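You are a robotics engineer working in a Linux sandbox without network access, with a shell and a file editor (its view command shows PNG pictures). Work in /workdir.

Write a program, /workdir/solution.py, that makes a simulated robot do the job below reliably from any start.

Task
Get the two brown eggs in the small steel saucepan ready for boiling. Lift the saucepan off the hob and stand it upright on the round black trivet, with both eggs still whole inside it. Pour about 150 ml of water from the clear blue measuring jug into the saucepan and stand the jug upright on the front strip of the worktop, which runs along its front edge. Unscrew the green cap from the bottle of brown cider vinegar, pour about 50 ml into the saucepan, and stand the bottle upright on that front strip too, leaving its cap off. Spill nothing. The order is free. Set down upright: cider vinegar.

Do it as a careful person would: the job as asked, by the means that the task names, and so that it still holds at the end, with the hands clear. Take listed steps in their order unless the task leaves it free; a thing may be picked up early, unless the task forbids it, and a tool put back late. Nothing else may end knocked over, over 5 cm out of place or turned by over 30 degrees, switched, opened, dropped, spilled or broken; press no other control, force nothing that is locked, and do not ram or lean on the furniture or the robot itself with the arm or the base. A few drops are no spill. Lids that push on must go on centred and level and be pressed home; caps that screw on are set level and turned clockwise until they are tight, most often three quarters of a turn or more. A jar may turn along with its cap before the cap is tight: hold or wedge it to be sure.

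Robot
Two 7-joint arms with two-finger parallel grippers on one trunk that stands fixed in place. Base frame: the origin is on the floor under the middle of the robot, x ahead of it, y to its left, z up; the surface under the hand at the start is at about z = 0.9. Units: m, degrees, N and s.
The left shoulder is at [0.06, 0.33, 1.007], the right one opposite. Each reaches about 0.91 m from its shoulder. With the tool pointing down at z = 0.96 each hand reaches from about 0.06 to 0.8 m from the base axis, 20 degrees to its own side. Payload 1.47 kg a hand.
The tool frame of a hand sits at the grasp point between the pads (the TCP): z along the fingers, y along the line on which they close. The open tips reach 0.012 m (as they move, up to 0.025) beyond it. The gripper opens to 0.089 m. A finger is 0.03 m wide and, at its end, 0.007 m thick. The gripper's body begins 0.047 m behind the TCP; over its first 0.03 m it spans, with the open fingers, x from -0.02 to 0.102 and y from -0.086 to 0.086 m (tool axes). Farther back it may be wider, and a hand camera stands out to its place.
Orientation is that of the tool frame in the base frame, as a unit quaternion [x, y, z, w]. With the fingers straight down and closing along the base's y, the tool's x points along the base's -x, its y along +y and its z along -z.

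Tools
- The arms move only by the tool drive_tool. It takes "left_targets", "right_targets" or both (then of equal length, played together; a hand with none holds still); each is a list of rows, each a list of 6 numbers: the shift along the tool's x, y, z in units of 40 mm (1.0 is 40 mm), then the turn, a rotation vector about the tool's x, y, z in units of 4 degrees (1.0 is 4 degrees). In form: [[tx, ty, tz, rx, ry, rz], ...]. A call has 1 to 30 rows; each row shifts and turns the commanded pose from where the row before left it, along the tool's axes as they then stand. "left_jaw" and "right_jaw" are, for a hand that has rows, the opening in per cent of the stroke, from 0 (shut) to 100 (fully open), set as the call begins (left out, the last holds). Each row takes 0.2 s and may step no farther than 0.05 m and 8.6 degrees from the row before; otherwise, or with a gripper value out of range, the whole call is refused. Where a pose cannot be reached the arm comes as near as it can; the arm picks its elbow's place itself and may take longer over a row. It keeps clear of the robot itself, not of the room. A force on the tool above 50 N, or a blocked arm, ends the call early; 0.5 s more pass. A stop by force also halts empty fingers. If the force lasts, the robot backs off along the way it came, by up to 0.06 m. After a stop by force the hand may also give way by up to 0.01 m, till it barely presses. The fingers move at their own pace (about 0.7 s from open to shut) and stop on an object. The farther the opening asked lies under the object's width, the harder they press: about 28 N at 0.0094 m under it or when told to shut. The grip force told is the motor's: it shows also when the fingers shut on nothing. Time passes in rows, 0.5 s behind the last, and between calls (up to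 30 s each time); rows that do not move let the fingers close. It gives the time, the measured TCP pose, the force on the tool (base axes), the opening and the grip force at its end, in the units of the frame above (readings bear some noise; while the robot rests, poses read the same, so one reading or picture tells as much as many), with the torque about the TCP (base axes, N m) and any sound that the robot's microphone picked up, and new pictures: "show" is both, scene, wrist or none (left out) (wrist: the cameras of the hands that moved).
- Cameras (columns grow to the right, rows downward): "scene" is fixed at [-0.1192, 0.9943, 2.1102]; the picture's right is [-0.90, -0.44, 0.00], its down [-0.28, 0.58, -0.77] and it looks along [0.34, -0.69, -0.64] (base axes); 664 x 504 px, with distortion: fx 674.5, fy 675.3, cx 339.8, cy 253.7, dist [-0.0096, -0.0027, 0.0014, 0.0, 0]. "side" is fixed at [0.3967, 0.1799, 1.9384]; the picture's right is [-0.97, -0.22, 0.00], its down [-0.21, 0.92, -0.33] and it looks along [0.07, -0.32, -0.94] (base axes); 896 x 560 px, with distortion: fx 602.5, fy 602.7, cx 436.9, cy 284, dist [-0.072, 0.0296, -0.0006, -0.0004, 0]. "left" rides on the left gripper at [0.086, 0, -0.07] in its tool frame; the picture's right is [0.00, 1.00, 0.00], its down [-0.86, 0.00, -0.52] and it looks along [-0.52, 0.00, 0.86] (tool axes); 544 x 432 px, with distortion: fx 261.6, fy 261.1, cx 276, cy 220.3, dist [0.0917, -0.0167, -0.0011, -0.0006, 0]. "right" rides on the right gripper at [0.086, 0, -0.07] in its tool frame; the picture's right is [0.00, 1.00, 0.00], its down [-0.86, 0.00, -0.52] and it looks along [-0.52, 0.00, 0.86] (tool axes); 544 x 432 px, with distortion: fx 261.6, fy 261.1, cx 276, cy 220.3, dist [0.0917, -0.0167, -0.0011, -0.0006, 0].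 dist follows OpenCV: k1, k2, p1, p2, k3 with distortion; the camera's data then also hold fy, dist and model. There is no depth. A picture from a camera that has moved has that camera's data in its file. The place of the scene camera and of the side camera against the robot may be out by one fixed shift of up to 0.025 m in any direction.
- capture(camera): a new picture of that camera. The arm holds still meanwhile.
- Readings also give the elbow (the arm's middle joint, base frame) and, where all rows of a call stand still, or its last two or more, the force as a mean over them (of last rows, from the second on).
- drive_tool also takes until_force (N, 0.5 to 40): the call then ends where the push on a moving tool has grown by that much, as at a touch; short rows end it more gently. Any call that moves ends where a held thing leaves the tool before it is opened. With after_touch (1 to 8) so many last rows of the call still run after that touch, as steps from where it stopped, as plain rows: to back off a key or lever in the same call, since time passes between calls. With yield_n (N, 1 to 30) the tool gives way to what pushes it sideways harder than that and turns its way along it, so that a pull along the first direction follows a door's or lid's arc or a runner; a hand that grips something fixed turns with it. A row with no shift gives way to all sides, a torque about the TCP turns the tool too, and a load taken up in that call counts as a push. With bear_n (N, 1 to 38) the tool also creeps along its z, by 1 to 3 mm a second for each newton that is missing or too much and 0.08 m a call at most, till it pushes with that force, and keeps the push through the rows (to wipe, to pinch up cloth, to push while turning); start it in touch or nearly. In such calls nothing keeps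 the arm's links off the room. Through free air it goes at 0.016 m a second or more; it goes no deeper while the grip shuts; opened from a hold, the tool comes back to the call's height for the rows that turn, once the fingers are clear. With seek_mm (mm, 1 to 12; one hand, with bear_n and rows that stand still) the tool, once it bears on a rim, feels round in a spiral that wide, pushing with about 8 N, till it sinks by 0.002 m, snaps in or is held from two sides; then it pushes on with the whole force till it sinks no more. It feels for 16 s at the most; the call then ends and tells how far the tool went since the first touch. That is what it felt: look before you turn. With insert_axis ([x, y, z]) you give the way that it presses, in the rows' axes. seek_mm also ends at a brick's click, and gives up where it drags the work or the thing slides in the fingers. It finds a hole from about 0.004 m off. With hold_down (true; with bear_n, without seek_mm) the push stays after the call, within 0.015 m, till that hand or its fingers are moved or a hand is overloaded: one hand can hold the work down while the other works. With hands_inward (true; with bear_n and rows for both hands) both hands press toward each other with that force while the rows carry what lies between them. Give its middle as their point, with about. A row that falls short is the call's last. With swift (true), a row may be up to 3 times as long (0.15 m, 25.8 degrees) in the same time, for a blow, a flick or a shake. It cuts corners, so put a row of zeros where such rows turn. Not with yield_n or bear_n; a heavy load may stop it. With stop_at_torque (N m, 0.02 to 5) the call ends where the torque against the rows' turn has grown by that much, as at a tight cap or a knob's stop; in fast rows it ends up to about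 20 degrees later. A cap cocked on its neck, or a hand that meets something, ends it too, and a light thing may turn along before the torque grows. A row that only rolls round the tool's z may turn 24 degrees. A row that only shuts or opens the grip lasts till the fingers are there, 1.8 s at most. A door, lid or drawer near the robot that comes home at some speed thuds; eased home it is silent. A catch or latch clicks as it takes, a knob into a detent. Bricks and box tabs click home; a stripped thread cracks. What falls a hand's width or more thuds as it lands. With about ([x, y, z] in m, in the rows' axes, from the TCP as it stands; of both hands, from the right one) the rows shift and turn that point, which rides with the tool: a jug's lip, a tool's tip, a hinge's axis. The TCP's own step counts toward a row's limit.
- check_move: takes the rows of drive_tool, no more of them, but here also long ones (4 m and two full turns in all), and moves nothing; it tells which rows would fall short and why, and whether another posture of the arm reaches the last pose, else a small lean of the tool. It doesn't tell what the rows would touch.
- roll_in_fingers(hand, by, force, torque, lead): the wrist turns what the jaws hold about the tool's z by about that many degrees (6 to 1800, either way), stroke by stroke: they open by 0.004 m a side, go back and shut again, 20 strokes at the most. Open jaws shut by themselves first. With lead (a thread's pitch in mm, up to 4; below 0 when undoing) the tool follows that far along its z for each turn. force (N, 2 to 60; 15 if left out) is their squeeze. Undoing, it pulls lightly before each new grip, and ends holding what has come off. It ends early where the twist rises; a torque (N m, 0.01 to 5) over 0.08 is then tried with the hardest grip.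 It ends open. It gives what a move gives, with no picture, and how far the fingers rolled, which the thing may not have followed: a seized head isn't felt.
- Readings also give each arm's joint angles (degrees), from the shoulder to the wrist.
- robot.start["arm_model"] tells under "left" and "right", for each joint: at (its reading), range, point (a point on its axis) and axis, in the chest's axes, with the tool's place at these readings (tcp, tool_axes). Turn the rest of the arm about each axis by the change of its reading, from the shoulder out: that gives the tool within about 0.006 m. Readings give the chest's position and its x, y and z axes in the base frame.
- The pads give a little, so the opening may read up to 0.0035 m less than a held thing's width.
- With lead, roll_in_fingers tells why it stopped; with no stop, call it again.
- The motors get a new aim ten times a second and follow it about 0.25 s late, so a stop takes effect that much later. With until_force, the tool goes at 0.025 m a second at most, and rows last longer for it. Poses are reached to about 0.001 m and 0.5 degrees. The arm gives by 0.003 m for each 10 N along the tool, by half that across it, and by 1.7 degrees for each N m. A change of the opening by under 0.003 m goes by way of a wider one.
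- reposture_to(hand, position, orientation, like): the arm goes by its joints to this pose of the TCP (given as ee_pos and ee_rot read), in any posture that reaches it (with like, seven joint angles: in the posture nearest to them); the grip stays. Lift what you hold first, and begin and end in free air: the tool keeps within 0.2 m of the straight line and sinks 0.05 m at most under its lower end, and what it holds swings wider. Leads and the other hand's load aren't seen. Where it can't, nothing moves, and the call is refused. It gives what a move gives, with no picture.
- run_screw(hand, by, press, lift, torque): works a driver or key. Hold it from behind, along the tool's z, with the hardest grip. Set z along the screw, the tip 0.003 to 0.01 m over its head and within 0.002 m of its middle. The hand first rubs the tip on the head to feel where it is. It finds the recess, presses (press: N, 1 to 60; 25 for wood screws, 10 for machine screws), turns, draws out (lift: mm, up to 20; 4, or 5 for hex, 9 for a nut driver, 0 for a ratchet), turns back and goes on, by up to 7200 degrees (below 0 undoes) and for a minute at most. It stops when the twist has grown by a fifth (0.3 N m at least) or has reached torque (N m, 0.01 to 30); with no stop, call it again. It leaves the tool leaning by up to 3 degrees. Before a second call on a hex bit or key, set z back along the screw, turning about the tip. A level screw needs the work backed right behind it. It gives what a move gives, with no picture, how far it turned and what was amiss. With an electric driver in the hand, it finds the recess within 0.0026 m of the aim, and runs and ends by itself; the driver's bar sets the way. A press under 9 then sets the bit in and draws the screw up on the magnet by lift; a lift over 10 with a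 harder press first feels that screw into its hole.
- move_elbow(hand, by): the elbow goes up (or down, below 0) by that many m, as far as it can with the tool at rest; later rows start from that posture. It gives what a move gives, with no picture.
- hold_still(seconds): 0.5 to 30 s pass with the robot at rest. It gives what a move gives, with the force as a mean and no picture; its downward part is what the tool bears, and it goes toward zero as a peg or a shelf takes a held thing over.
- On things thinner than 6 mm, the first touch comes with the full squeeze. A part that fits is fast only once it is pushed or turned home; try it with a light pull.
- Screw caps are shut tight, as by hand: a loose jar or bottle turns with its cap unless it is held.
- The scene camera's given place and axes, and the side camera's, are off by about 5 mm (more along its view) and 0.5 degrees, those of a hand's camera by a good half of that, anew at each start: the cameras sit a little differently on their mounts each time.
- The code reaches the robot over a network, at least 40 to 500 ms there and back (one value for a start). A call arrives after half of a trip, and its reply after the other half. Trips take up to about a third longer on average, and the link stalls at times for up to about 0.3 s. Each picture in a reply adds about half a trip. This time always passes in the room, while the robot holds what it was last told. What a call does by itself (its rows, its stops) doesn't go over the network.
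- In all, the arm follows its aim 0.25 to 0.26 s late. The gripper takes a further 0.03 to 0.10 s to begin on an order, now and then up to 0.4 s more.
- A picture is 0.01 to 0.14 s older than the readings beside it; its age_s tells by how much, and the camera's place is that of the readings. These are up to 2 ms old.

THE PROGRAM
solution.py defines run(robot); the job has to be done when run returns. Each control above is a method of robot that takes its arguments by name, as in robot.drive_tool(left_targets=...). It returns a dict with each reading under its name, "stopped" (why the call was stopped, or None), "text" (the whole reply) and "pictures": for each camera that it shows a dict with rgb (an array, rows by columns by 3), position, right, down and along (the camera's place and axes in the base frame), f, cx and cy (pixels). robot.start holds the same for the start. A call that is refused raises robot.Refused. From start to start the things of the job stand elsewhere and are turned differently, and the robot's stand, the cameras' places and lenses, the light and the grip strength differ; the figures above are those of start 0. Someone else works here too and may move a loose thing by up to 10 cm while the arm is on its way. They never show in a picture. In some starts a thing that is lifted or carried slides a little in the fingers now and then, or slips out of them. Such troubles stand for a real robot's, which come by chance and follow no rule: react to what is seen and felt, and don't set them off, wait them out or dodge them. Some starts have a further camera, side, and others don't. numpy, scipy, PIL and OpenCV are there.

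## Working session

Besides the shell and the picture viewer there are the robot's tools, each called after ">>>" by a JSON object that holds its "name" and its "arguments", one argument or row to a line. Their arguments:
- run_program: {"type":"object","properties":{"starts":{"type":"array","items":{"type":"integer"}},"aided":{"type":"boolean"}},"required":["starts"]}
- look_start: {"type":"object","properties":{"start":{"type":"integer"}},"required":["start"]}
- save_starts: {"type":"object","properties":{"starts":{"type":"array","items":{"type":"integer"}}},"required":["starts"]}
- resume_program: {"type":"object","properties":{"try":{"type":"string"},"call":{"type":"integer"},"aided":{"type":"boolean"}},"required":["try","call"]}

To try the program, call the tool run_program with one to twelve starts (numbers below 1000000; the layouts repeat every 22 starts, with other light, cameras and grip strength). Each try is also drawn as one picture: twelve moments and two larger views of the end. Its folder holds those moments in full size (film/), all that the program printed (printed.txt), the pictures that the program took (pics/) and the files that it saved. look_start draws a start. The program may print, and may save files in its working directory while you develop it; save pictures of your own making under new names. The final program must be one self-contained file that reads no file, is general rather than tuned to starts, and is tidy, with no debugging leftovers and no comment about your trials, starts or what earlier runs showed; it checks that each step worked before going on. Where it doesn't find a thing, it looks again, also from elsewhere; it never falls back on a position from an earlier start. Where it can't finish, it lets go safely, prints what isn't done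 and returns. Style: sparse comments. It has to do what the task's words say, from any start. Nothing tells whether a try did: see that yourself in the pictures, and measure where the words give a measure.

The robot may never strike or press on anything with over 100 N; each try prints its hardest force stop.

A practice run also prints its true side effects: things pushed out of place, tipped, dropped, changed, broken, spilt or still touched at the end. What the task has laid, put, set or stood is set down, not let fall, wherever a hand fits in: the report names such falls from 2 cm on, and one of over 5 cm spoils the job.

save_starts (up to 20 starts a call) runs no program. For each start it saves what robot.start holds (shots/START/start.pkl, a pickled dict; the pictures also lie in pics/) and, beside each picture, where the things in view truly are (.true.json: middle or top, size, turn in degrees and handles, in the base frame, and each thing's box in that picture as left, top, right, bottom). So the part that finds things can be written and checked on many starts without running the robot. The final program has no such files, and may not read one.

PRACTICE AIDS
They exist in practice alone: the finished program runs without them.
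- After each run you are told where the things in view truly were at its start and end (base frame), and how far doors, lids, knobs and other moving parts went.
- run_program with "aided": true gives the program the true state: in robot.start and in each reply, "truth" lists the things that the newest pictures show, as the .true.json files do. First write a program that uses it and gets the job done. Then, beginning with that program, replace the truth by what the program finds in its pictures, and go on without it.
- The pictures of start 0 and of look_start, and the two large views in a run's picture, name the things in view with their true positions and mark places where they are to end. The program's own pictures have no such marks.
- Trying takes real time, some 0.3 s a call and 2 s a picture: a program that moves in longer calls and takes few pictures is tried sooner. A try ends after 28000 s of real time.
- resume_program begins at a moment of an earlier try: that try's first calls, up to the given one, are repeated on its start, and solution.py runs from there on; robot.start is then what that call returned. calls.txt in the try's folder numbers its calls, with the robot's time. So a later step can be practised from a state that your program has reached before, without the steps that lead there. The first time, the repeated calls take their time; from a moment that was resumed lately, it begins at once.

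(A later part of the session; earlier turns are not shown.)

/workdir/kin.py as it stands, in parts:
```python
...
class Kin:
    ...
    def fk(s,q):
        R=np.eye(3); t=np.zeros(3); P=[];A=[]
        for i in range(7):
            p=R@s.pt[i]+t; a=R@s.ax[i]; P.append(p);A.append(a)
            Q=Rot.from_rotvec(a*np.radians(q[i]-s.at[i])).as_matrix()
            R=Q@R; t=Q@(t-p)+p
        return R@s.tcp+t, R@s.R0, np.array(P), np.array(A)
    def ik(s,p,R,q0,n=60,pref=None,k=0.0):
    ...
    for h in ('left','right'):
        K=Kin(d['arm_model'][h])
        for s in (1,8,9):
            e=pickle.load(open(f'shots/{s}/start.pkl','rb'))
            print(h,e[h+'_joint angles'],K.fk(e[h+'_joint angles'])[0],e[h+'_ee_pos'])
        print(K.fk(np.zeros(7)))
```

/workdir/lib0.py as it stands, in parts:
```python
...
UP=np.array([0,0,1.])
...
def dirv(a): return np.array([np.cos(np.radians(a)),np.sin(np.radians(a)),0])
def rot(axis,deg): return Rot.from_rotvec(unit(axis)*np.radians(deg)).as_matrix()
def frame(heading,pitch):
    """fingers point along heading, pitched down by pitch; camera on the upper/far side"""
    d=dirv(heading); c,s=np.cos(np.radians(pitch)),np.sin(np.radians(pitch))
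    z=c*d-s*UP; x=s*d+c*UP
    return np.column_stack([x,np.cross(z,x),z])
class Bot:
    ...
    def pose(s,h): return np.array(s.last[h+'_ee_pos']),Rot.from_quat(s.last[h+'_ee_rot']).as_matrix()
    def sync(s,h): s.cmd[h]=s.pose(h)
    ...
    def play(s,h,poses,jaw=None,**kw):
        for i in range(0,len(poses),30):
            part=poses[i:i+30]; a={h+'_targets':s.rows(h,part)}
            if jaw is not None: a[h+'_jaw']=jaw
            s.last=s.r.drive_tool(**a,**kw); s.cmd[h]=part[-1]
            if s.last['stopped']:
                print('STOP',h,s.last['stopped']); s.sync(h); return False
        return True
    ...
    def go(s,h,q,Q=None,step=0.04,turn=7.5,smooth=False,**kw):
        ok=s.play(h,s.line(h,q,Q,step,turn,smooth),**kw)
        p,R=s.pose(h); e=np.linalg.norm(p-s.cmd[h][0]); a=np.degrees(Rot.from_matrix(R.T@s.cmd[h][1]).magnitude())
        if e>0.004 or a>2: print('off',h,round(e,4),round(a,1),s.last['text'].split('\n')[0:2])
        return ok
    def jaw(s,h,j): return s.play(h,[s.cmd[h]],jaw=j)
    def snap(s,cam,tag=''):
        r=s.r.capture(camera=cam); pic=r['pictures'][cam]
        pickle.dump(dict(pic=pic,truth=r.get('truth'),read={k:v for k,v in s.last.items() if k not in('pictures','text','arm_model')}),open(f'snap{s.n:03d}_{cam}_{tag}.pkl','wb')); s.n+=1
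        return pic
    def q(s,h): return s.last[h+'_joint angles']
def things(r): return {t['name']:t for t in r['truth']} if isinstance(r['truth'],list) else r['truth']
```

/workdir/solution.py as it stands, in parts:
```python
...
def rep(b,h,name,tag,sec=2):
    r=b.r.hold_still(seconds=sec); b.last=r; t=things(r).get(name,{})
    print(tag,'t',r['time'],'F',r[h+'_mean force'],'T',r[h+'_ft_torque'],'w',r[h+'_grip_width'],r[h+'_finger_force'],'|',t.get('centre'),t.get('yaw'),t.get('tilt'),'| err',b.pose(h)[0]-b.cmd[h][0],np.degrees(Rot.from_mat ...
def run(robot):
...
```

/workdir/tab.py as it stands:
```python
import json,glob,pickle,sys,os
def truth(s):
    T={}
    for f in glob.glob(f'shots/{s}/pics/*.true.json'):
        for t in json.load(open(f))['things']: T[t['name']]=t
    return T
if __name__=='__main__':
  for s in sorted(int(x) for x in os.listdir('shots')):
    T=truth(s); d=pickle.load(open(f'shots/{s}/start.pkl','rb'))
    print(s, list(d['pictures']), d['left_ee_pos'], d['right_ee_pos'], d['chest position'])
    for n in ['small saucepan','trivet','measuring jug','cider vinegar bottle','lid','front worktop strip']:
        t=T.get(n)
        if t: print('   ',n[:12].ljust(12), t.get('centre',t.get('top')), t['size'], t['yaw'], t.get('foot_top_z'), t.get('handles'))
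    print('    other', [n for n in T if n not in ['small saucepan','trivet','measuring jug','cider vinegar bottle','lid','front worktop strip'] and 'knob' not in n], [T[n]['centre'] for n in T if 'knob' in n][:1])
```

```bash
cd /workdir
cat > fake.py <<'E'
import pickle, numpy as np
from kin import *
from tab import truth
class Fake:
    class Refused(Exception): pass
    def __init__(s,n,verbose=True):
        s.start=pickle.load(open(f'shots/{n}/start.pkl','rb')); s.start['truth']=list(truth(n).values()); s.t=0; s.v=verbose
        s.K={h:Kin(s.start['arm_model'][h]) for h in('left','right')}; s.q={h:np.array(s.start[h+'_joint angles']) for h in s.K}
        s.c={h:s.K[h].fk(s.q[h])[:2] for h in s.K}
    def reply(s):
        r=dict(s.start); r['time']=s.t
        for h in s.K:
            p,R,P,A=s.K[h].fk(s.q[h]); r[h+'_ee_pos']=p; r[h+'_ee_rot']=Rot.from_matrix(R).as_quat(); r[h+'_joint angles']=[float(v) for v in s.q[h].round(0)]; r[h+'_mean force']=[0,0,0]
        return r
    def drive_tool(s,**k):
        for h in s.K:
            worst=0
            for row in k.get(h+'_targets',[]):
                p,R=s.c[h]; s.c[h]=(p+R@np.array(row[:3])*0.04,R@Rot.from_rotvec(np.radians(row[3:])*4).as_matrix())
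                s.q[h],e=s.K[h].ik(*s.c[h],s.q[h]); worst=max(worst,e); s.t+=0.2
            if h+'_targets' in k and s.v:
                P=s.K[h].fk(s.q[h])[2]; print('   ',h,s.c[h][0].round(3),s.q[h].round(0),'elb',P[3].round(2),'wr',P[4].round(2),'BAD %.3f'%worst if worst>0.002 else '')
        s.t+=0.8; return s.reply()
    def hold_still(s,seconds): s.t+=seconds+0.9; return s.reply()
    def capture(s,camera): s.t+=0.4; return s.reply()
    def roll_in_fingers(s,**k): return s.reply()
E
cat > exp.py <<'E'
import time
def rep(b,h,name,tag,sec=1):
    r=b.r.hold_still(seconds=sec); b.last=r; t=things(r).get(name,{})
    print(tag,'t',r['time'],'F',r[h+'_mean force'],'T',r[h+'_ft_torque'],'w',r[h+'_grip_width'],r[h+'_finger_force'],'|',t.get('centre'),t.get('yaw'),t.get('tilt'),'| err',b.pose(h)[0]-b.cmd[h][0],np.degrees(Rot.from_matrix(b.cmd[h][1].T@b.pose(h)[1]).as_rotvec()).round(1),int(time.time()-T0))
T0=time.time()
def cloud(prof):
    a=np.radians(np.arange(0,360,15)); return np.array([[r*np.cos(t),r*np.sin(t),z] for z in np.arange(0,prof[-1][0]+1e-3,prof[-1][0]/20) for r in [np.interp(z,*np.array(prof).T)] for t in a])
JUG=np.vstack([cloud([(0,.049),(.145,.06)]),[[.072,0,.145],[.064,0,.125]]]); BOT=cloud([(0,.033),(.14,.033),(.2,.014),(.233,.014)])
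def pourpose(pts,lip,pan,hd,th,back):
    R=rot(UP,hd)@rot([0,1,0],th); xy=pan[:2]-dirv(hd)[:2]*back
    P=(pts-lip)@R.T; near=np.linalg.norm(P[:,:2]+xy-pan[:2],axis=1)<0.085
    z=max(pan[2]+0.078+0.015-P[near,2].min(),0.965-P[:,2].min())
    return np.r_[xy,z]-R@lip,R
def run(robot):
    b=Bot(robot); T=things(robot.start); h='right'
    mode={0.2973:'c',0.3115:'b'}.get(robot.start['left_ee_pos'][0],'a'); print(mode)
    b.go(h,[0.35,-0.25,1.25],frame(90,90)); b.go(h,[0.4,-0.2,1.2],frame(0,80))
    b.go('left',[0.3,0.35,1.25],frame(-90,90))
    n='small saucepan'; t=T[n]; d=dirv(t['yaw']); c=np.array(t['centre'])*[1,1,0]-0.078*d+[0,0,0.95]; hd=t['yaw']+180
    p0={'a':44,'b':47,'c':41}[mode]
    r=0.11; R=frame(hd,p0); g=c+r*d+UP*(0.06+0.15*(r-0.078))
    b.go(h,g+0.05*UP,R,jaw=50); b.go(h,g,step=0.015); rep(b,h,n,'open')
    b.jaw(h,0)
    b.go(h,g+0.035*UP,step=0.007); rep(b,h,n,'lift')
    tilt=things(b.last)[n]['tilt']; 
    tr=np.array(T['trivet']['centre'])+[0,0,0.009]; h1=-10
    p1=40 if mode=='c' else p0-tilt
    b.go(h,g+0.02*UP,frame(hd,p1)); rep(b,h,n,'level')
    g1=tr-r*dirv(h1)+UP*(0.06+0.15*(r-0.078))
    b.go(h,g1+0.05*UP,frame(h1,p1),smooth=True,step=0.035); rep(b,h,n,'over')
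    b.go(h,g1+0.01*UP,step=0.015)
    b.go(h,g1-0.01*UP,step=0.003,until_force=4); print(b.pose(h)[0]-g1); rep(b,h,n,'down')
    b.jaw(h,50); b.go(h,b.cmd[h][0]+0.1*UP); rep(b,h,n,'free'); pan=tr
    if mode in 'ac':
        n='measuring jug'; t=T[n]; d=dirv(t['yaw']); c=np.array(t['centre'])*[1,1,0]-0.0145*d+[0,0,0.9]; J=(c,rot(UP,t['yaw']+180))
        if mode=='c':
            R=rot(np.cross(UP,d),4.7)@frame(t['yaw']+90,90); g=c+0.078*d+UP*0.108
            b.go(h,[0.4,-0.25,1.2],frame(30,80)); b.go(h,g-0.08*R[:,2],R,jaw=80); b.go(h,g,step=0.02)
        else:
            R=frame(t['yaw']+90,10); g=c+0.095*d+UP*0.08
            b.go(h,[0.4,-0.3,1.2],frame(30,70)); b.go(h,g-0.1*R[:,2]+0.1*UP,R,jaw=36); b.go(h,g-0.1*R[:,2]);  b.go(h,g,step=0.02)
        rep(b,h,n,'open'); b.jaw(h,0); rep(b,h,n,'shut')
        pts,lip,hd,back,ths=JUG,np.array([.072,0,.145]),140,0.035,(60,64,68,72,76,80)
        b.go('left',pan+[0.0,0.12,0.32],frame(-90,40))
    else:
        h='left'; n='cider vinegar bottle'; c=np.array(T[n]['centre'])*[1,1,0]+[0,0,0.9]
        R=frame(-75,10); g=c+0.09*UP; J=(c,rot(UP,-75+90))
        b.go(h,g-0.09*R[:,2]+0.08*UP,R); b.go(h,g-0.09*R[:,2]); b.go(h,g,step=0.02); b.jaw(h,0); rep(b,h,n,'shut')
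        k='right'; b.go(k,[0.35,-0.1,1.22],frame(60,80)); b.go(k,c+0.3*UP,frame(105,90),jaw=55); b.snap(k); b.go(k,c+0.241*UP,step=0.015); b.snap(h)
        r=robot.roll_in_fingers(hand=k,by=-900,force=40,torque=2.5,lead=-3); b.last=r; b.sync(k); print(r['text'],int(time.time()-T0)); rep(b,k,'lid','rolled'); rep(b,h,n,'held')
        b.go(k,b.cmd[k][0]+0.04*UP,step=0.01,until_force=8); rep(b,k,'lid','up'); b.snap(k)
        b.go(k,[0.38,-0.2,1.2],frame(90,90)); b.go(k,[0.45,-0.25,0.94]); b.go(k,[0.45,-0.25,0.905],step=0.003,until_force=3); rep(b,k,'lid','capdown'); b.jaw(k,55); b.go(k,[0.45,-0.25,1.1]); rep(b,k,'lid','capfree')
        b.go(k,pan+[0.0,-0.14,0.2],frame(90,15))
        pts,lip,hd,back,ths=BOT,np.array([.012,0,.233]),-100,0.025,(60,66,70,74,78,82)
        J=(c,rot(UP,-75-90)); hd=-120
    o='left' if h=='right' else 'right'
    gp,gR=J[1].T@(g-J[0]),J[1].T@R
    tool=lambda X:(X[0]+X[1]@gp,X[1]@gR)
    b.go(h,g+0.07*UP,step=0.012); rep(b,h,n,'lift',5)
    b.go(h,*tool(pourpose(pts,lip,pan,hd,0,0.09 if mode!='b' else 0.13)),smooth=True,step=0.03)
    b.play(h,[tool(pourpose(pts,lip,pan,hd,th,np.interp(th,[0,45],[0.09 if mode!='b' else 0.13,back]))) for th in np.linspace(0,52,21)[1:]]); rep(b,h,n,'52',3); last=52
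    for th in ths:
        b.play(h,[tool(pourpose(pts,lip,pan,hd,a,back)) for a in np.linspace(last,th,5)[1:]]); last=th
        if th in ths[2::2]: b.snap(o)
        rep(b,h,n,str(th),2);rep(b,h,n,str(th),4)
    b.play(h,[tool(pourpose(pts,lip,pan,hd,th,np.interp(th,[0,45],[0.09 if mode!='b' else 0.13,back]))) for th in np.linspace(last,0,21)[1:]]); rep(b,h,n,'up',5)
    b.go(h,g+0.07*UP,R,smooth=True); b.go(h,g+0.01*UP,step=0.015); b.go(h,g-0.01*UP,step=0.003,until_force=3); print(b.pose(h)[0]-g)
    b.jaw(h,{'a':36,'b':100,'c':80}[mode]); b.go(h,b.cmd[h][0]-0.09*R[:,2],step=0.02); rep(b,h,n,'free')
E
cat lib0.py exp.py > solution.py; mkdir -p tmp; cat > t2.py <<'E'
import sys,os; from fake import *; import solution
solution.Bot.snap=lambda *a:None
for n,m in ((0,None),(22,None),(0,'a')):
    f=Fake(n)
    if m: f.start['left_ee_pos'][0]+=0.0001
    solution.run(f); print(f.t)
E
python3 t2.py | grep -v ' F ' | cut -c1-150 | awk 'NR<200' | uniq
```

```text
c
    right [ 0.35 -0.25  1.25] [ 49. -25. -21.  91.  -9. 113. -63.] elb [ 0.02 -0.4   1.29] wr [ 0.28 -0.28  1.5 ] 
    right [ 0.4 -0.2  1.2] [ 30. -25.  -4. 105.  -6.  91.  25.] elb [-0.   -0.37  1.29] wr [ 0.29 -0.23  1.43] 
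    left [0.3  0.35 1.25] [ 15. -33. -10.  97.  -6. 115. -85.] elb [-0.05  0.37  1.28] wr [0.22 0.36 1.5 ] 
    right [ 0.708 -0.097  1.065] [ 28.  14.  -8. 104. -35.  17.  45.] elb [ 0.17 -0.28  1.28] wr [ 0.49 -0.17  1.19] 
    right [ 0.708 -0.097  1.015] [ 30.  18. -13. 107. -43.  11.  54.] elb [ 0.18 -0.27  1.27] wr [ 0.5  -0.18  1.14] 
    right [ 0.708 -0.097  1.05 ] [ 28.  15.  -9. 105. -37.  15.  47.] elb [ 0.17 -0.28  1.28] wr [ 0.49 -0.17  1.17] 
    right [ 0.708 -0.097  1.035] [ 30.  16. -12. 106. -42.  12.  53.] elb [ 0.18 -0.27  1.27] wr [ 0.49 -0.18  1.16] 
    right [ 0.297 -0.073  1.033] [ 59. -36.  14. 150. -47.  65. 102.] elb [-0.02 -0.44  1.27] wr [ 0.11 -0.12  1.2 ] 
    right [ 0.297 -0.073  0.993] [ 58. -33.  15. 154. -50.  60. 108.] elb [-0.01 -0.42  1.28] wr [ 0.11 -0.11  1.17] 
    right [ 0.297 -0.073  0.973] [ 58. -31.  15. 155. -51.  58. 111.] elb [-0.01 -0.41  1.28] wr [ 0.12 -0.11  1.15] 
[ 0.0006  0.0001 -0.0098]
    right [ 0.297 -0.073  0.973] [ 58. -31.  15. 155. -51.  58. 111.] elb [-0.01 -0.41  1.28] wr [ 0.12 -0.11  1.15] 
    right [ 0.297 -0.073  1.073] [ 60. -37.  13. 145. -45.  69.  96.] elb [-0.02 -0.44  1.27] wr [ 0.1  -0.12  1.24] 
    right [ 0.4  -0.25  1.2 ] [ 76. -40. -36. 105. -25.  98.   9.] elb [ 0.05 -0.49  1.26] wr [ 0.31 -0.32  1.43] 
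    right [ 0.473 -0.439  1.088] [ 87. -49. -66. 100. -41. 104. -40.] elb [ 0.1  -0.54  1.22] wr [ 0.42 -0.48  1.34] 
    right [ 0.467 -0.436  1.008] [ 83. -54. -69. 113. -45.  95. -37.] elb [ 0.08 -0.56  1.19] wr [ 0.42 -0.48  1.26] 
    left [0.405 0.028 1.238] [ 26. -20.  -4. 110.  46.  74. -75.] elb [0.01 0.36 1.3 ] wr [0.33 0.23 1.38] 
    right [ 0.467 -0.436  1.078] [ 85. -50. -65. 103. -41. 103. -39.] elb [ 0.09 -0.54  1.21] wr [ 0.41 -0.47  1.33] Traceback (most recent call last):
  File "/workdir/t2.py", line 6, in <module>
    solution.run(f); print(f.t)
    ~~~~~~~~~~~~^^^
  File "/workdir/solution.py", line 110, in run
    b.go(h,*tool(pourpose(pts,lip,pan,hd,0,0.09 if mode!='b' else 0.13)),smooth=True,step=0.03)
                 ~~~~~~~~^^^^^^^^^^^^^^^^^^^^^^^^^^^^^^^^^^^^^^^^^^^^^^
  File "/workdir/solution.py", line 62, in pourpose
    z=max(pan[2]+0.078+0.015-P[near,2].min(),0.965-P[:,2].min())
                             ~~~~~~~~~~~~~^^
    return umr_minimum(a, axis, None, out, keepdims, initial, where)
ValueError: zero-size array to reduction operation minimum which has no identity
```

```bash
cd /workdir; sed -i 's/P\[near,2\].min()/P[near,2].min(initial=0)/' exp.py; cat lib0.py exp.py > solution.py; python3 t2.py | grep -v ' F ' | cut -c1-150 > tmp/o.txt; sed -n '17,32p' tmp/o.txt; echo; awk '/^b$/{f=1} f' tmp/o.txt | sed -n '13,45p' | uniq; awk '/^a$/{f=1} f' tmp/o.txt | sed -n '13,45p' | uniq
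```

```text
    right [ 0.473 -0.439  1.088] [ 87. -49. -66. 100. -41. 104. -40.] elb [ 0.1  -0.54  1.22] wr [ 0.42 -0.48  1.34] 
    right [ 0.467 -0.436  1.008] [ 83. -54. -69. 113. -45.  95. -37.] elb [ 0.08 -0.56  1.19] wr [ 0.42 -0.48  1.26] 
    right [ 0.467 -0.436  1.008] [ 83. -54. -69. 113. -45.  95. -37.] elb [ 0.08 -0.56  1.19] wr [ 0.42 -0.48  1.26] 
    left [0.405 0.028 1.238] [ 26. -20.  -4. 110.  46.  74. -75.] elb [0.01 0.36 1.3 ] wr [0.33 0.23 1.38] 
    right [ 0.467 -0.436  1.078] [ 85. -50. -65. 103. -41. 103. -39.] elb [ 0.09 -0.54  1.21] wr [ 0.41 -0.47  1.33] 
    right [ 0.589 -0.246  1.073] [133. -41. -94.  78. -36.  97. -17.] elb [ 0.23 -0.44  1.23] wr [ 0.54 -0.3   1.32] 
    right [ 0.525 -0.193  1.132] [101. -23. -52. 114. -66.  86.   9.] elb [ 0.12 -0.41  1.29] wr [ 0.34 -0.14  1.31] 
    right [ 0.514 -0.183  1.131] [100. -22. -48. 118. -71.  88.  15.] elb [ 0.11 -0.4   1.29] wr [ 0.32 -0.12  1.29] 
    right [ 0.508 -0.178  1.135] [ 99. -21. -46. 120. -74.  90.  17.] elb [ 0.11 -0.39  1.29] wr [ 0.31 -0.1   1.28] 
    right [ 0.502 -0.173  1.139] [ 99. -20. -44. 121. -76.  92.  19.] elb [ 0.11 -0.39  1.3 ] wr [ 0.3  -0.09  1.27] 
    right [ 0.495 -0.167  1.143] [ 99. -19. -43. 123. -78.  94.  21.] elb [ 0.1  -0.38  1.3 ] wr [ 0.28 -0.08  1.26] 
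    right [ 0.488 -0.161  1.148] [ 99. -18. -41. 124. -80.  96.  23.] elb [ 0.1  -0.38  1.3 ] wr [ 0.27 -0.07  1.26] 
    right [ 0.48  -0.155  1.153] [100. -16. -40. 125. -82.  98.  25.] elb [ 0.1  -0.37  1.3 ] wr [ 0.26 -0.06  1.25] 
    right [ 0.589 -0.246  1.073] [133. -38. -98.  79. -33.  96. -19.] elb [ 0.22 -0.43  1.23] wr [ 0.54 -0.3   1.32] 
    right [ 0.467 -0.436  1.078] [ 80. -42. -67. 103. -35.  98. -44.] elb [ 0.08 -0.52  1.24] wr [ 0.41 -0.47  1.33] 
    right [ 0.467 -0.436  1.018] [ 79. -46. -70. 113. -39.  91. -42.] elb [ 0.07 -0.53  1.22] wr [ 0.41 -0.47  1.27] 

[ 0.     -0.0002 -0.01  ]
    right [ 0.297 -0.073  0.973] [ 52. -33.  16. 154. -42.  54. 101.] elb [-0.02 -0.41  1.28] wr [ 0.13 -0.12  1.16] 
    right [ 0.297 -0.073  1.073] [ 54. -38.  14. 143. -36.  67.  89.] elb [-0.03 -0.44  1.27] wr [ 0.12 -0.12  1.25] 
    left [0.378 0.207 1.085] [  23.  -45.  -37.  157.   62.   65. -113.] elb [-0.09  0.43  1.24] wr [0.25 0.42 1.16] 
    left [0.378 0.207 1.005] [  28.  -35.  -47.  161.   65.   64. -130.] elb [-0.05  0.43  1.27] wr [0.26 0.42 1.1 ] 
    left [0.401 0.121 0.99 ] [  43.  -26.  -41.  159.   88.   57. -139.] elb [0.02 0.42 1.29] wr [0.29 0.33 1.09] 
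    right [ 0.35 -0.1   1.22] [ 81. -27. -29.  99. -12.  95.  -9.] elb [ 0.07 -0.43  1.29] wr [ 0.28 -0.2   1.45] 
    right [0.402 0.121 1.2  ] [ 55.  44. -21.  13.  17. 124. -55.] elb [ 0.21 -0.15  1.19] wr [0.35 0.05 1.44] BAD 0.011
off right 0.0115 0.4 ['time: 0.0', 'left_ee_pos: [0.3115, 0.0756, 1.244]']
    right [0.402 0.121 1.141] [ 49.  61. -19.  -1.  22. 132. -50.] elb [ 0.26 -0.13  1.1 ] wr [0.41 0.08 1.34] BAD 0.095
off right 0.0633 13.4 ['time: 0.0', 'left_ee_pos: [0.3115, 0.0756, 1.244]']
time: 0.0
left_ee_pos: [0.3115, 0.0756, 1.244]
left_ee_rot: [0.0, 1.0, 0.0, 0.0]
left_wrist_force: [-0.5, 0.9, 0.3]
left_ft_torque: [0.0, -0.01, 0.0]
left_grip_width: 0.0886
left_finger_force: 0.1
left_joint angles: [39.0, -13.3, 4.9, 83.9, 1.2, 109.4, -135.8]
left_elbow: [0.0453, 0.338, 1.3058]
right_ee_pos: [0.3419, -0.1907, 1.244]
right_ee_rot: [0.0, 1.0, 0.0, 0.0]
right_wrist_force: [0.1, -0.2, -0.8]
right_ft_torque: [-0.01, -0.02, 0.02]
right_grip_width: 0.0886
right_finger_force: 0.0
right_joint angles: [73.3, -26.0, -28.8, 90.2, -13.2, 112.4, -138.1]
right_elbow: [0.0585, -0.4196, 1.2893]
chest position: [-0.0001, 0.0, 1.0071]
chest axes: [[1.0, 0.0, 0.0], [0.0, 1.0, 0.0], [0.0, 0.0, 1.0]] 0
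    right [0.395 0.115 1.18 ] [ 53.  50. -21.   2.  20. 128. -53.] elb [ 0.23 -0.14  1.16] wr [0.35 0.06 1.43] BAD 0.071
off right 0.0628 13.4 ['time: 0.0', 'left_ee_pos: [0.3115, 0.0756, 1.244]']
[ 0.0006  0.0001 -0.0098]
    right [ 0.297 -0.073  0.973] [ 54. -32.  16. 155. -46.  56. 105.] elb [-0.02 -0.41  1.28] wr [ 0.12 -0.12  1.16] 
    right [ 0.297 -0.073  1.073] [ 56. -38.  14. 144. -40.  68.  92.] elb [-0.03 -0.44  1.27] wr [ 0.11 -0.12  1.25] 
    right [ 0.4 -0.3  1.2] [ 71. -54. -33. 114. -31.  92.   8.] elb [ 0.02 -0.54  1.22] wr [ 0.27 -0.39  1.41] 
    right [ 0.434 -0.53   1.097] [  65. -114.  -61.  116.  -32.   80.  -51.] elb [-0.01 -0.6   0.91] wr [ 0.26 -0.72  1.09] 
    right [ 0.434 -0.53   0.997] [  55. -114.  -77.  120.  -32.   77.  -64.] elb [-0.05 -0.58  0.9 ] wr [ 0.25 -0.71  1.01] 
    right [ 0.482 -0.444  0.98 ] [  59. -114.  -84.  130.  -39.   62.  -62.] elb [-0.03 -0.59  0.89] wr [ 0.3  -0.63  0.99] 
    left [0.405 0.028 1.238] [ 26. -20.  -4. 110.  46.  74. -75.] elb [0.01 0.36 1.3 ] wr [0.33 0.23 1.38] 
    right [ 0.482 -0.444  1.05 ] [  64. -110.  -75.  129.  -34.   62.  -56.] elb [-0.02 -0.6   0.92] wr [ 0.31 -0.63  1.05] 
    right [ 0.602 -0.257  1.045] [ 91. -86. -89. 135. -59.   9. -27.] elb [ 0.12 -0.62  1.03] wr [ 0.41 -0.43  1.02] 
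    right [ 0.55  -0.214  1.128] [ 81. -39. -84. 142. -68. -30. -38.] elb [ 0.08 -0.52  1.24] wr [ 0.38 -0.4   1.08] 
    right [ 0.539 -0.204  1.132] [ 77. -32. -81. 145. -63. -37. -46.] elb [ 0.08 -0.49  1.26] wr [ 0.36 -0.39  1.08] 
    right [ 0.533 -0.199  1.138] [ 74. -30. -77. 147. -61. -39. -49.] elb [ 0.07 -0.48  1.27] wr [ 0.36 -0.38  1.08] 
    right [ 0.526 -0.194  1.144] [ 71. -28. -73. 148. -59. -41. -53.] elb [ 0.07 -0.46  1.27] wr [ 0.35 -0.37  1.09] 
    right [ 0.519 -0.188  1.15 ] [ 67. -27. -68. 149. -57. -42. -57.] elb [ 0.06 -0.46  1.28] wr [ 0.34 -0.37  1.09] 
    right [ 0.511 -0.181  1.158] [ 63. -27. -63. 151. -54. -42. -61.] elb [ 0.05 -0.45  1.28] wr [ 0.33 -0.36  1.09] 
    right [ 0.503 -0.174  1.164] [ 59. -27. -58. 152. -52. -42. -65.] elb [ 0.04 -0.45  1.28] wr [ 0.33 -0.35  1.1 ] 
    right [ 0.602 -0.257  1.045] [ 107.  -46. -115.  117. -106.  -37.   41.] elb [ 0.17 -0.53  1.19] wr [ 0.48 -0.48  1.03] 
    right [ 0.482 -0.444  1.05 ] [  97.  -44. -130.   99. -132.  -75.   57.] elb [ 0.13 -0.55  1.19] wr [ 0.42 -0.69  1.05] 
    right [ 0.482 -0.444  0.99 ] [  99.  -51. -133.  101. -135.  -71.   51.] elb [ 0.13 -0.57  1.16] wr [ 0.41 -0.69  0.99] 
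    right [ 0.482 -0.444  0.97 ] [  99.  -53. -134.  101. -136.  -70.   49.] elb [ 0.14 -0.58  1.15] wr [ 0.41 -0.69  0.96] 
[ 0.0005  0.     -0.0099]
    right [ 0.482 -0.444  0.97 ] [  99.  -53. -134.  101. -136.  -70.   49.] elb [ 0.14 -0.58  1.15] wr [ 0.41 -0.69  0.96] 
    right [ 0.439 -0.522  0.986] [  96.  -54. -138.   91. -140.  -82.   53.] elb [ 0.12 -0.59  1.15] wr [ 0.37 -0.77  0.98] 
153.59999999999982
```

```bash
cd /workdir; sed -i 's/b.go(k,c+0.3\*UP,frame(105,90),jaw=55)/b.go(k,c+0.275*UP,frame(105,90),jaw=55)/; s/b.cmd\[k\]\[0\]+0.04\*UP,step=0.01,until_force=8/b.cmd[k][0]+0.028*UP,step=0.007,until_force=8/' exp.py; cat lib0.py exp.py > solution.py; python3 t2.py | grep -v ' F ' | cut -c1-150 > tmp/o.txt;  awk '/^b$/{f=1} /^a$/{f=0} f' tmp/o.txt | sed -n '17,85p' | grep elb | uniq
```

```text
    left [0.378 0.207 1.005] [  28.  -35.  -47.  161.   65.   64. -130.] elb [-0.05  0.43  1.27] wr [0.26 0.42 1.1 ] 
    left [0.401 0.121 0.99 ] [  43.  -26.  -41.  159.   88.   57. -139.] elb [0.02 0.42 1.29] wr [0.29 0.33 1.09] 
    right [ 0.35 -0.1   1.22] [ 81. -27. -29.  99. -12.  95.  -9.] elb [ 0.07 -0.43  1.29] wr [ 0.28 -0.2   1.45] 
    right [0.402 0.121 1.175] [ 70.  34. -40.  39.  23. 112. -61.] elb [ 0.16 -0.16  1.23] wr [0.35 0.07 1.42] 
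    right [0.402 0.121 1.141] [ 78.  28. -42.  56.  19. 101. -62.] elb [ 0.13 -0.17  1.25] wr [0.35 0.07 1.39] 
left_elbow: [0.0453, 0.338, 1.3058]
right_elbow: [0.0585, -0.4196, 1.2893]
    right [0.402 0.121 1.169] [ 72.  33. -41.  43.  22. 110. -61.] elb [ 0.15 -0.16  1.23] wr [0.35 0.07 1.42] 
    right [ 0.38 -0.2   1.2 ] [ 85. -31. -40.  97. -20. 106. -46.] elb [ 0.08 -0.45  1.28] wr [ 0.33 -0.25  1.45] 
    right [ 0.45 -0.25  0.94] [ 86. -33. -66. 132. -33.  66. -52.] elb [ 0.1  -0.48  1.26] wr [ 0.39 -0.3   1.19] 
    right [ 0.45  -0.25   0.905] [ 88. -31. -71. 136. -34.  60. -51.] elb [ 0.11 -0.47  1.27] wr [ 0.39 -0.3   1.15] 
    right [ 0.45 -0.25  1.1 ] [ 85. -33. -54. 109. -26.  91. -55.] elb [ 0.09 -0.46  1.27] wr [ 0.39 -0.29  1.35] 
    right [ 0.405 -0.232  1.118] [ 75. -86. -66. 139.  -5.  58. -65.] elb [ 0.03 -0.62  1.05] wr [ 0.34 -0.48  1.15] 
    left [0.401 0.121 1.06 ] [  39.  -37.  -33.  157.   81.   51. -124.] elb [-0.03  0.44  1.27] wr [0.28 0.33 1.14] 
    left [0.475 0.031 1.055] [ -21.  -34.   58.  142.  173.   23. -145.] elb [-0.06  0.24  1.26] wr [0.25 0.11 1.16] BAD 0.003
    left [0.477 0.034 1.046] [ -37.  -62.   77.  142.  173.   22. -166.] elb [-0.11  0.14  1.16] wr [0.23 0.06 1.1 ] 
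    left [0.482 0.042 1.038] [ -39.  -68.   80.  144.  173.   24. -168.] elb [-0.12  0.12  1.13] wr [0.23 0.06 1.08] 
    left [0.485 0.047 1.031] [ -41.  -74.   82.  145.  173.   26. -168.] elb [-0.12  0.11  1.1 ] wr [0.23 0.06 1.06] 
    left [0.486 0.05  1.026] [ -42.  -78.   84.  145.  173.   27. -167.] elb [-0.12  0.1   1.07] wr [0.23 0.07 1.05] 
    left [0.487 0.052 1.021] [ -42.  -83.   86.  146.  173.   28. -166.] elb [-0.12  0.1   1.05] wr [0.23 0.07 1.04] 
    left [0.488 0.053 1.016] [ -43.  -89.   88.  146.  173.   29. -164.] elb [-0.12  0.09  1.02] wr [0.23 0.07 1.02] 
    left [0.488 0.054 1.021] [ -43.  -91.   88.  146.  172.   29. -166.] elb [-0.12  0.09  1.01] wr [0.23 0.07 1.02] 
    left [0.475 0.031 1.055] [ -27.  -42.   65.  143.  167.   24. -131.] elb [-0.08  0.21  1.24] wr [0.24 0.1  1.15] 
    left [0.401 0.121 1.06 ] [ -18.  -31.   15.  157.   93.   81. -125.] elb [-0.04  0.28  1.28] wr [0.28 0.33 1.15] 
    left [0.401 0.121 1.   ] [ -18.  -22.   16.  159.   96.   79. -137.] elb [0.  0.3 1.3] wr [0.29 0.33 1.1 ] 
    left [0.401 0.121 0.98 ] [ -19.  -18.   17.  159.   97.   79. -141.] elb [0.02 0.3  1.3 ] wr [0.29 0.33 1.08] 
    left [0.378 0.207 0.995] [ -28.  -21.    5.  160.   78.   90. -139.] elb [0.01 0.3  1.3 ] wr [0.27 0.42 1.1 ] 
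```

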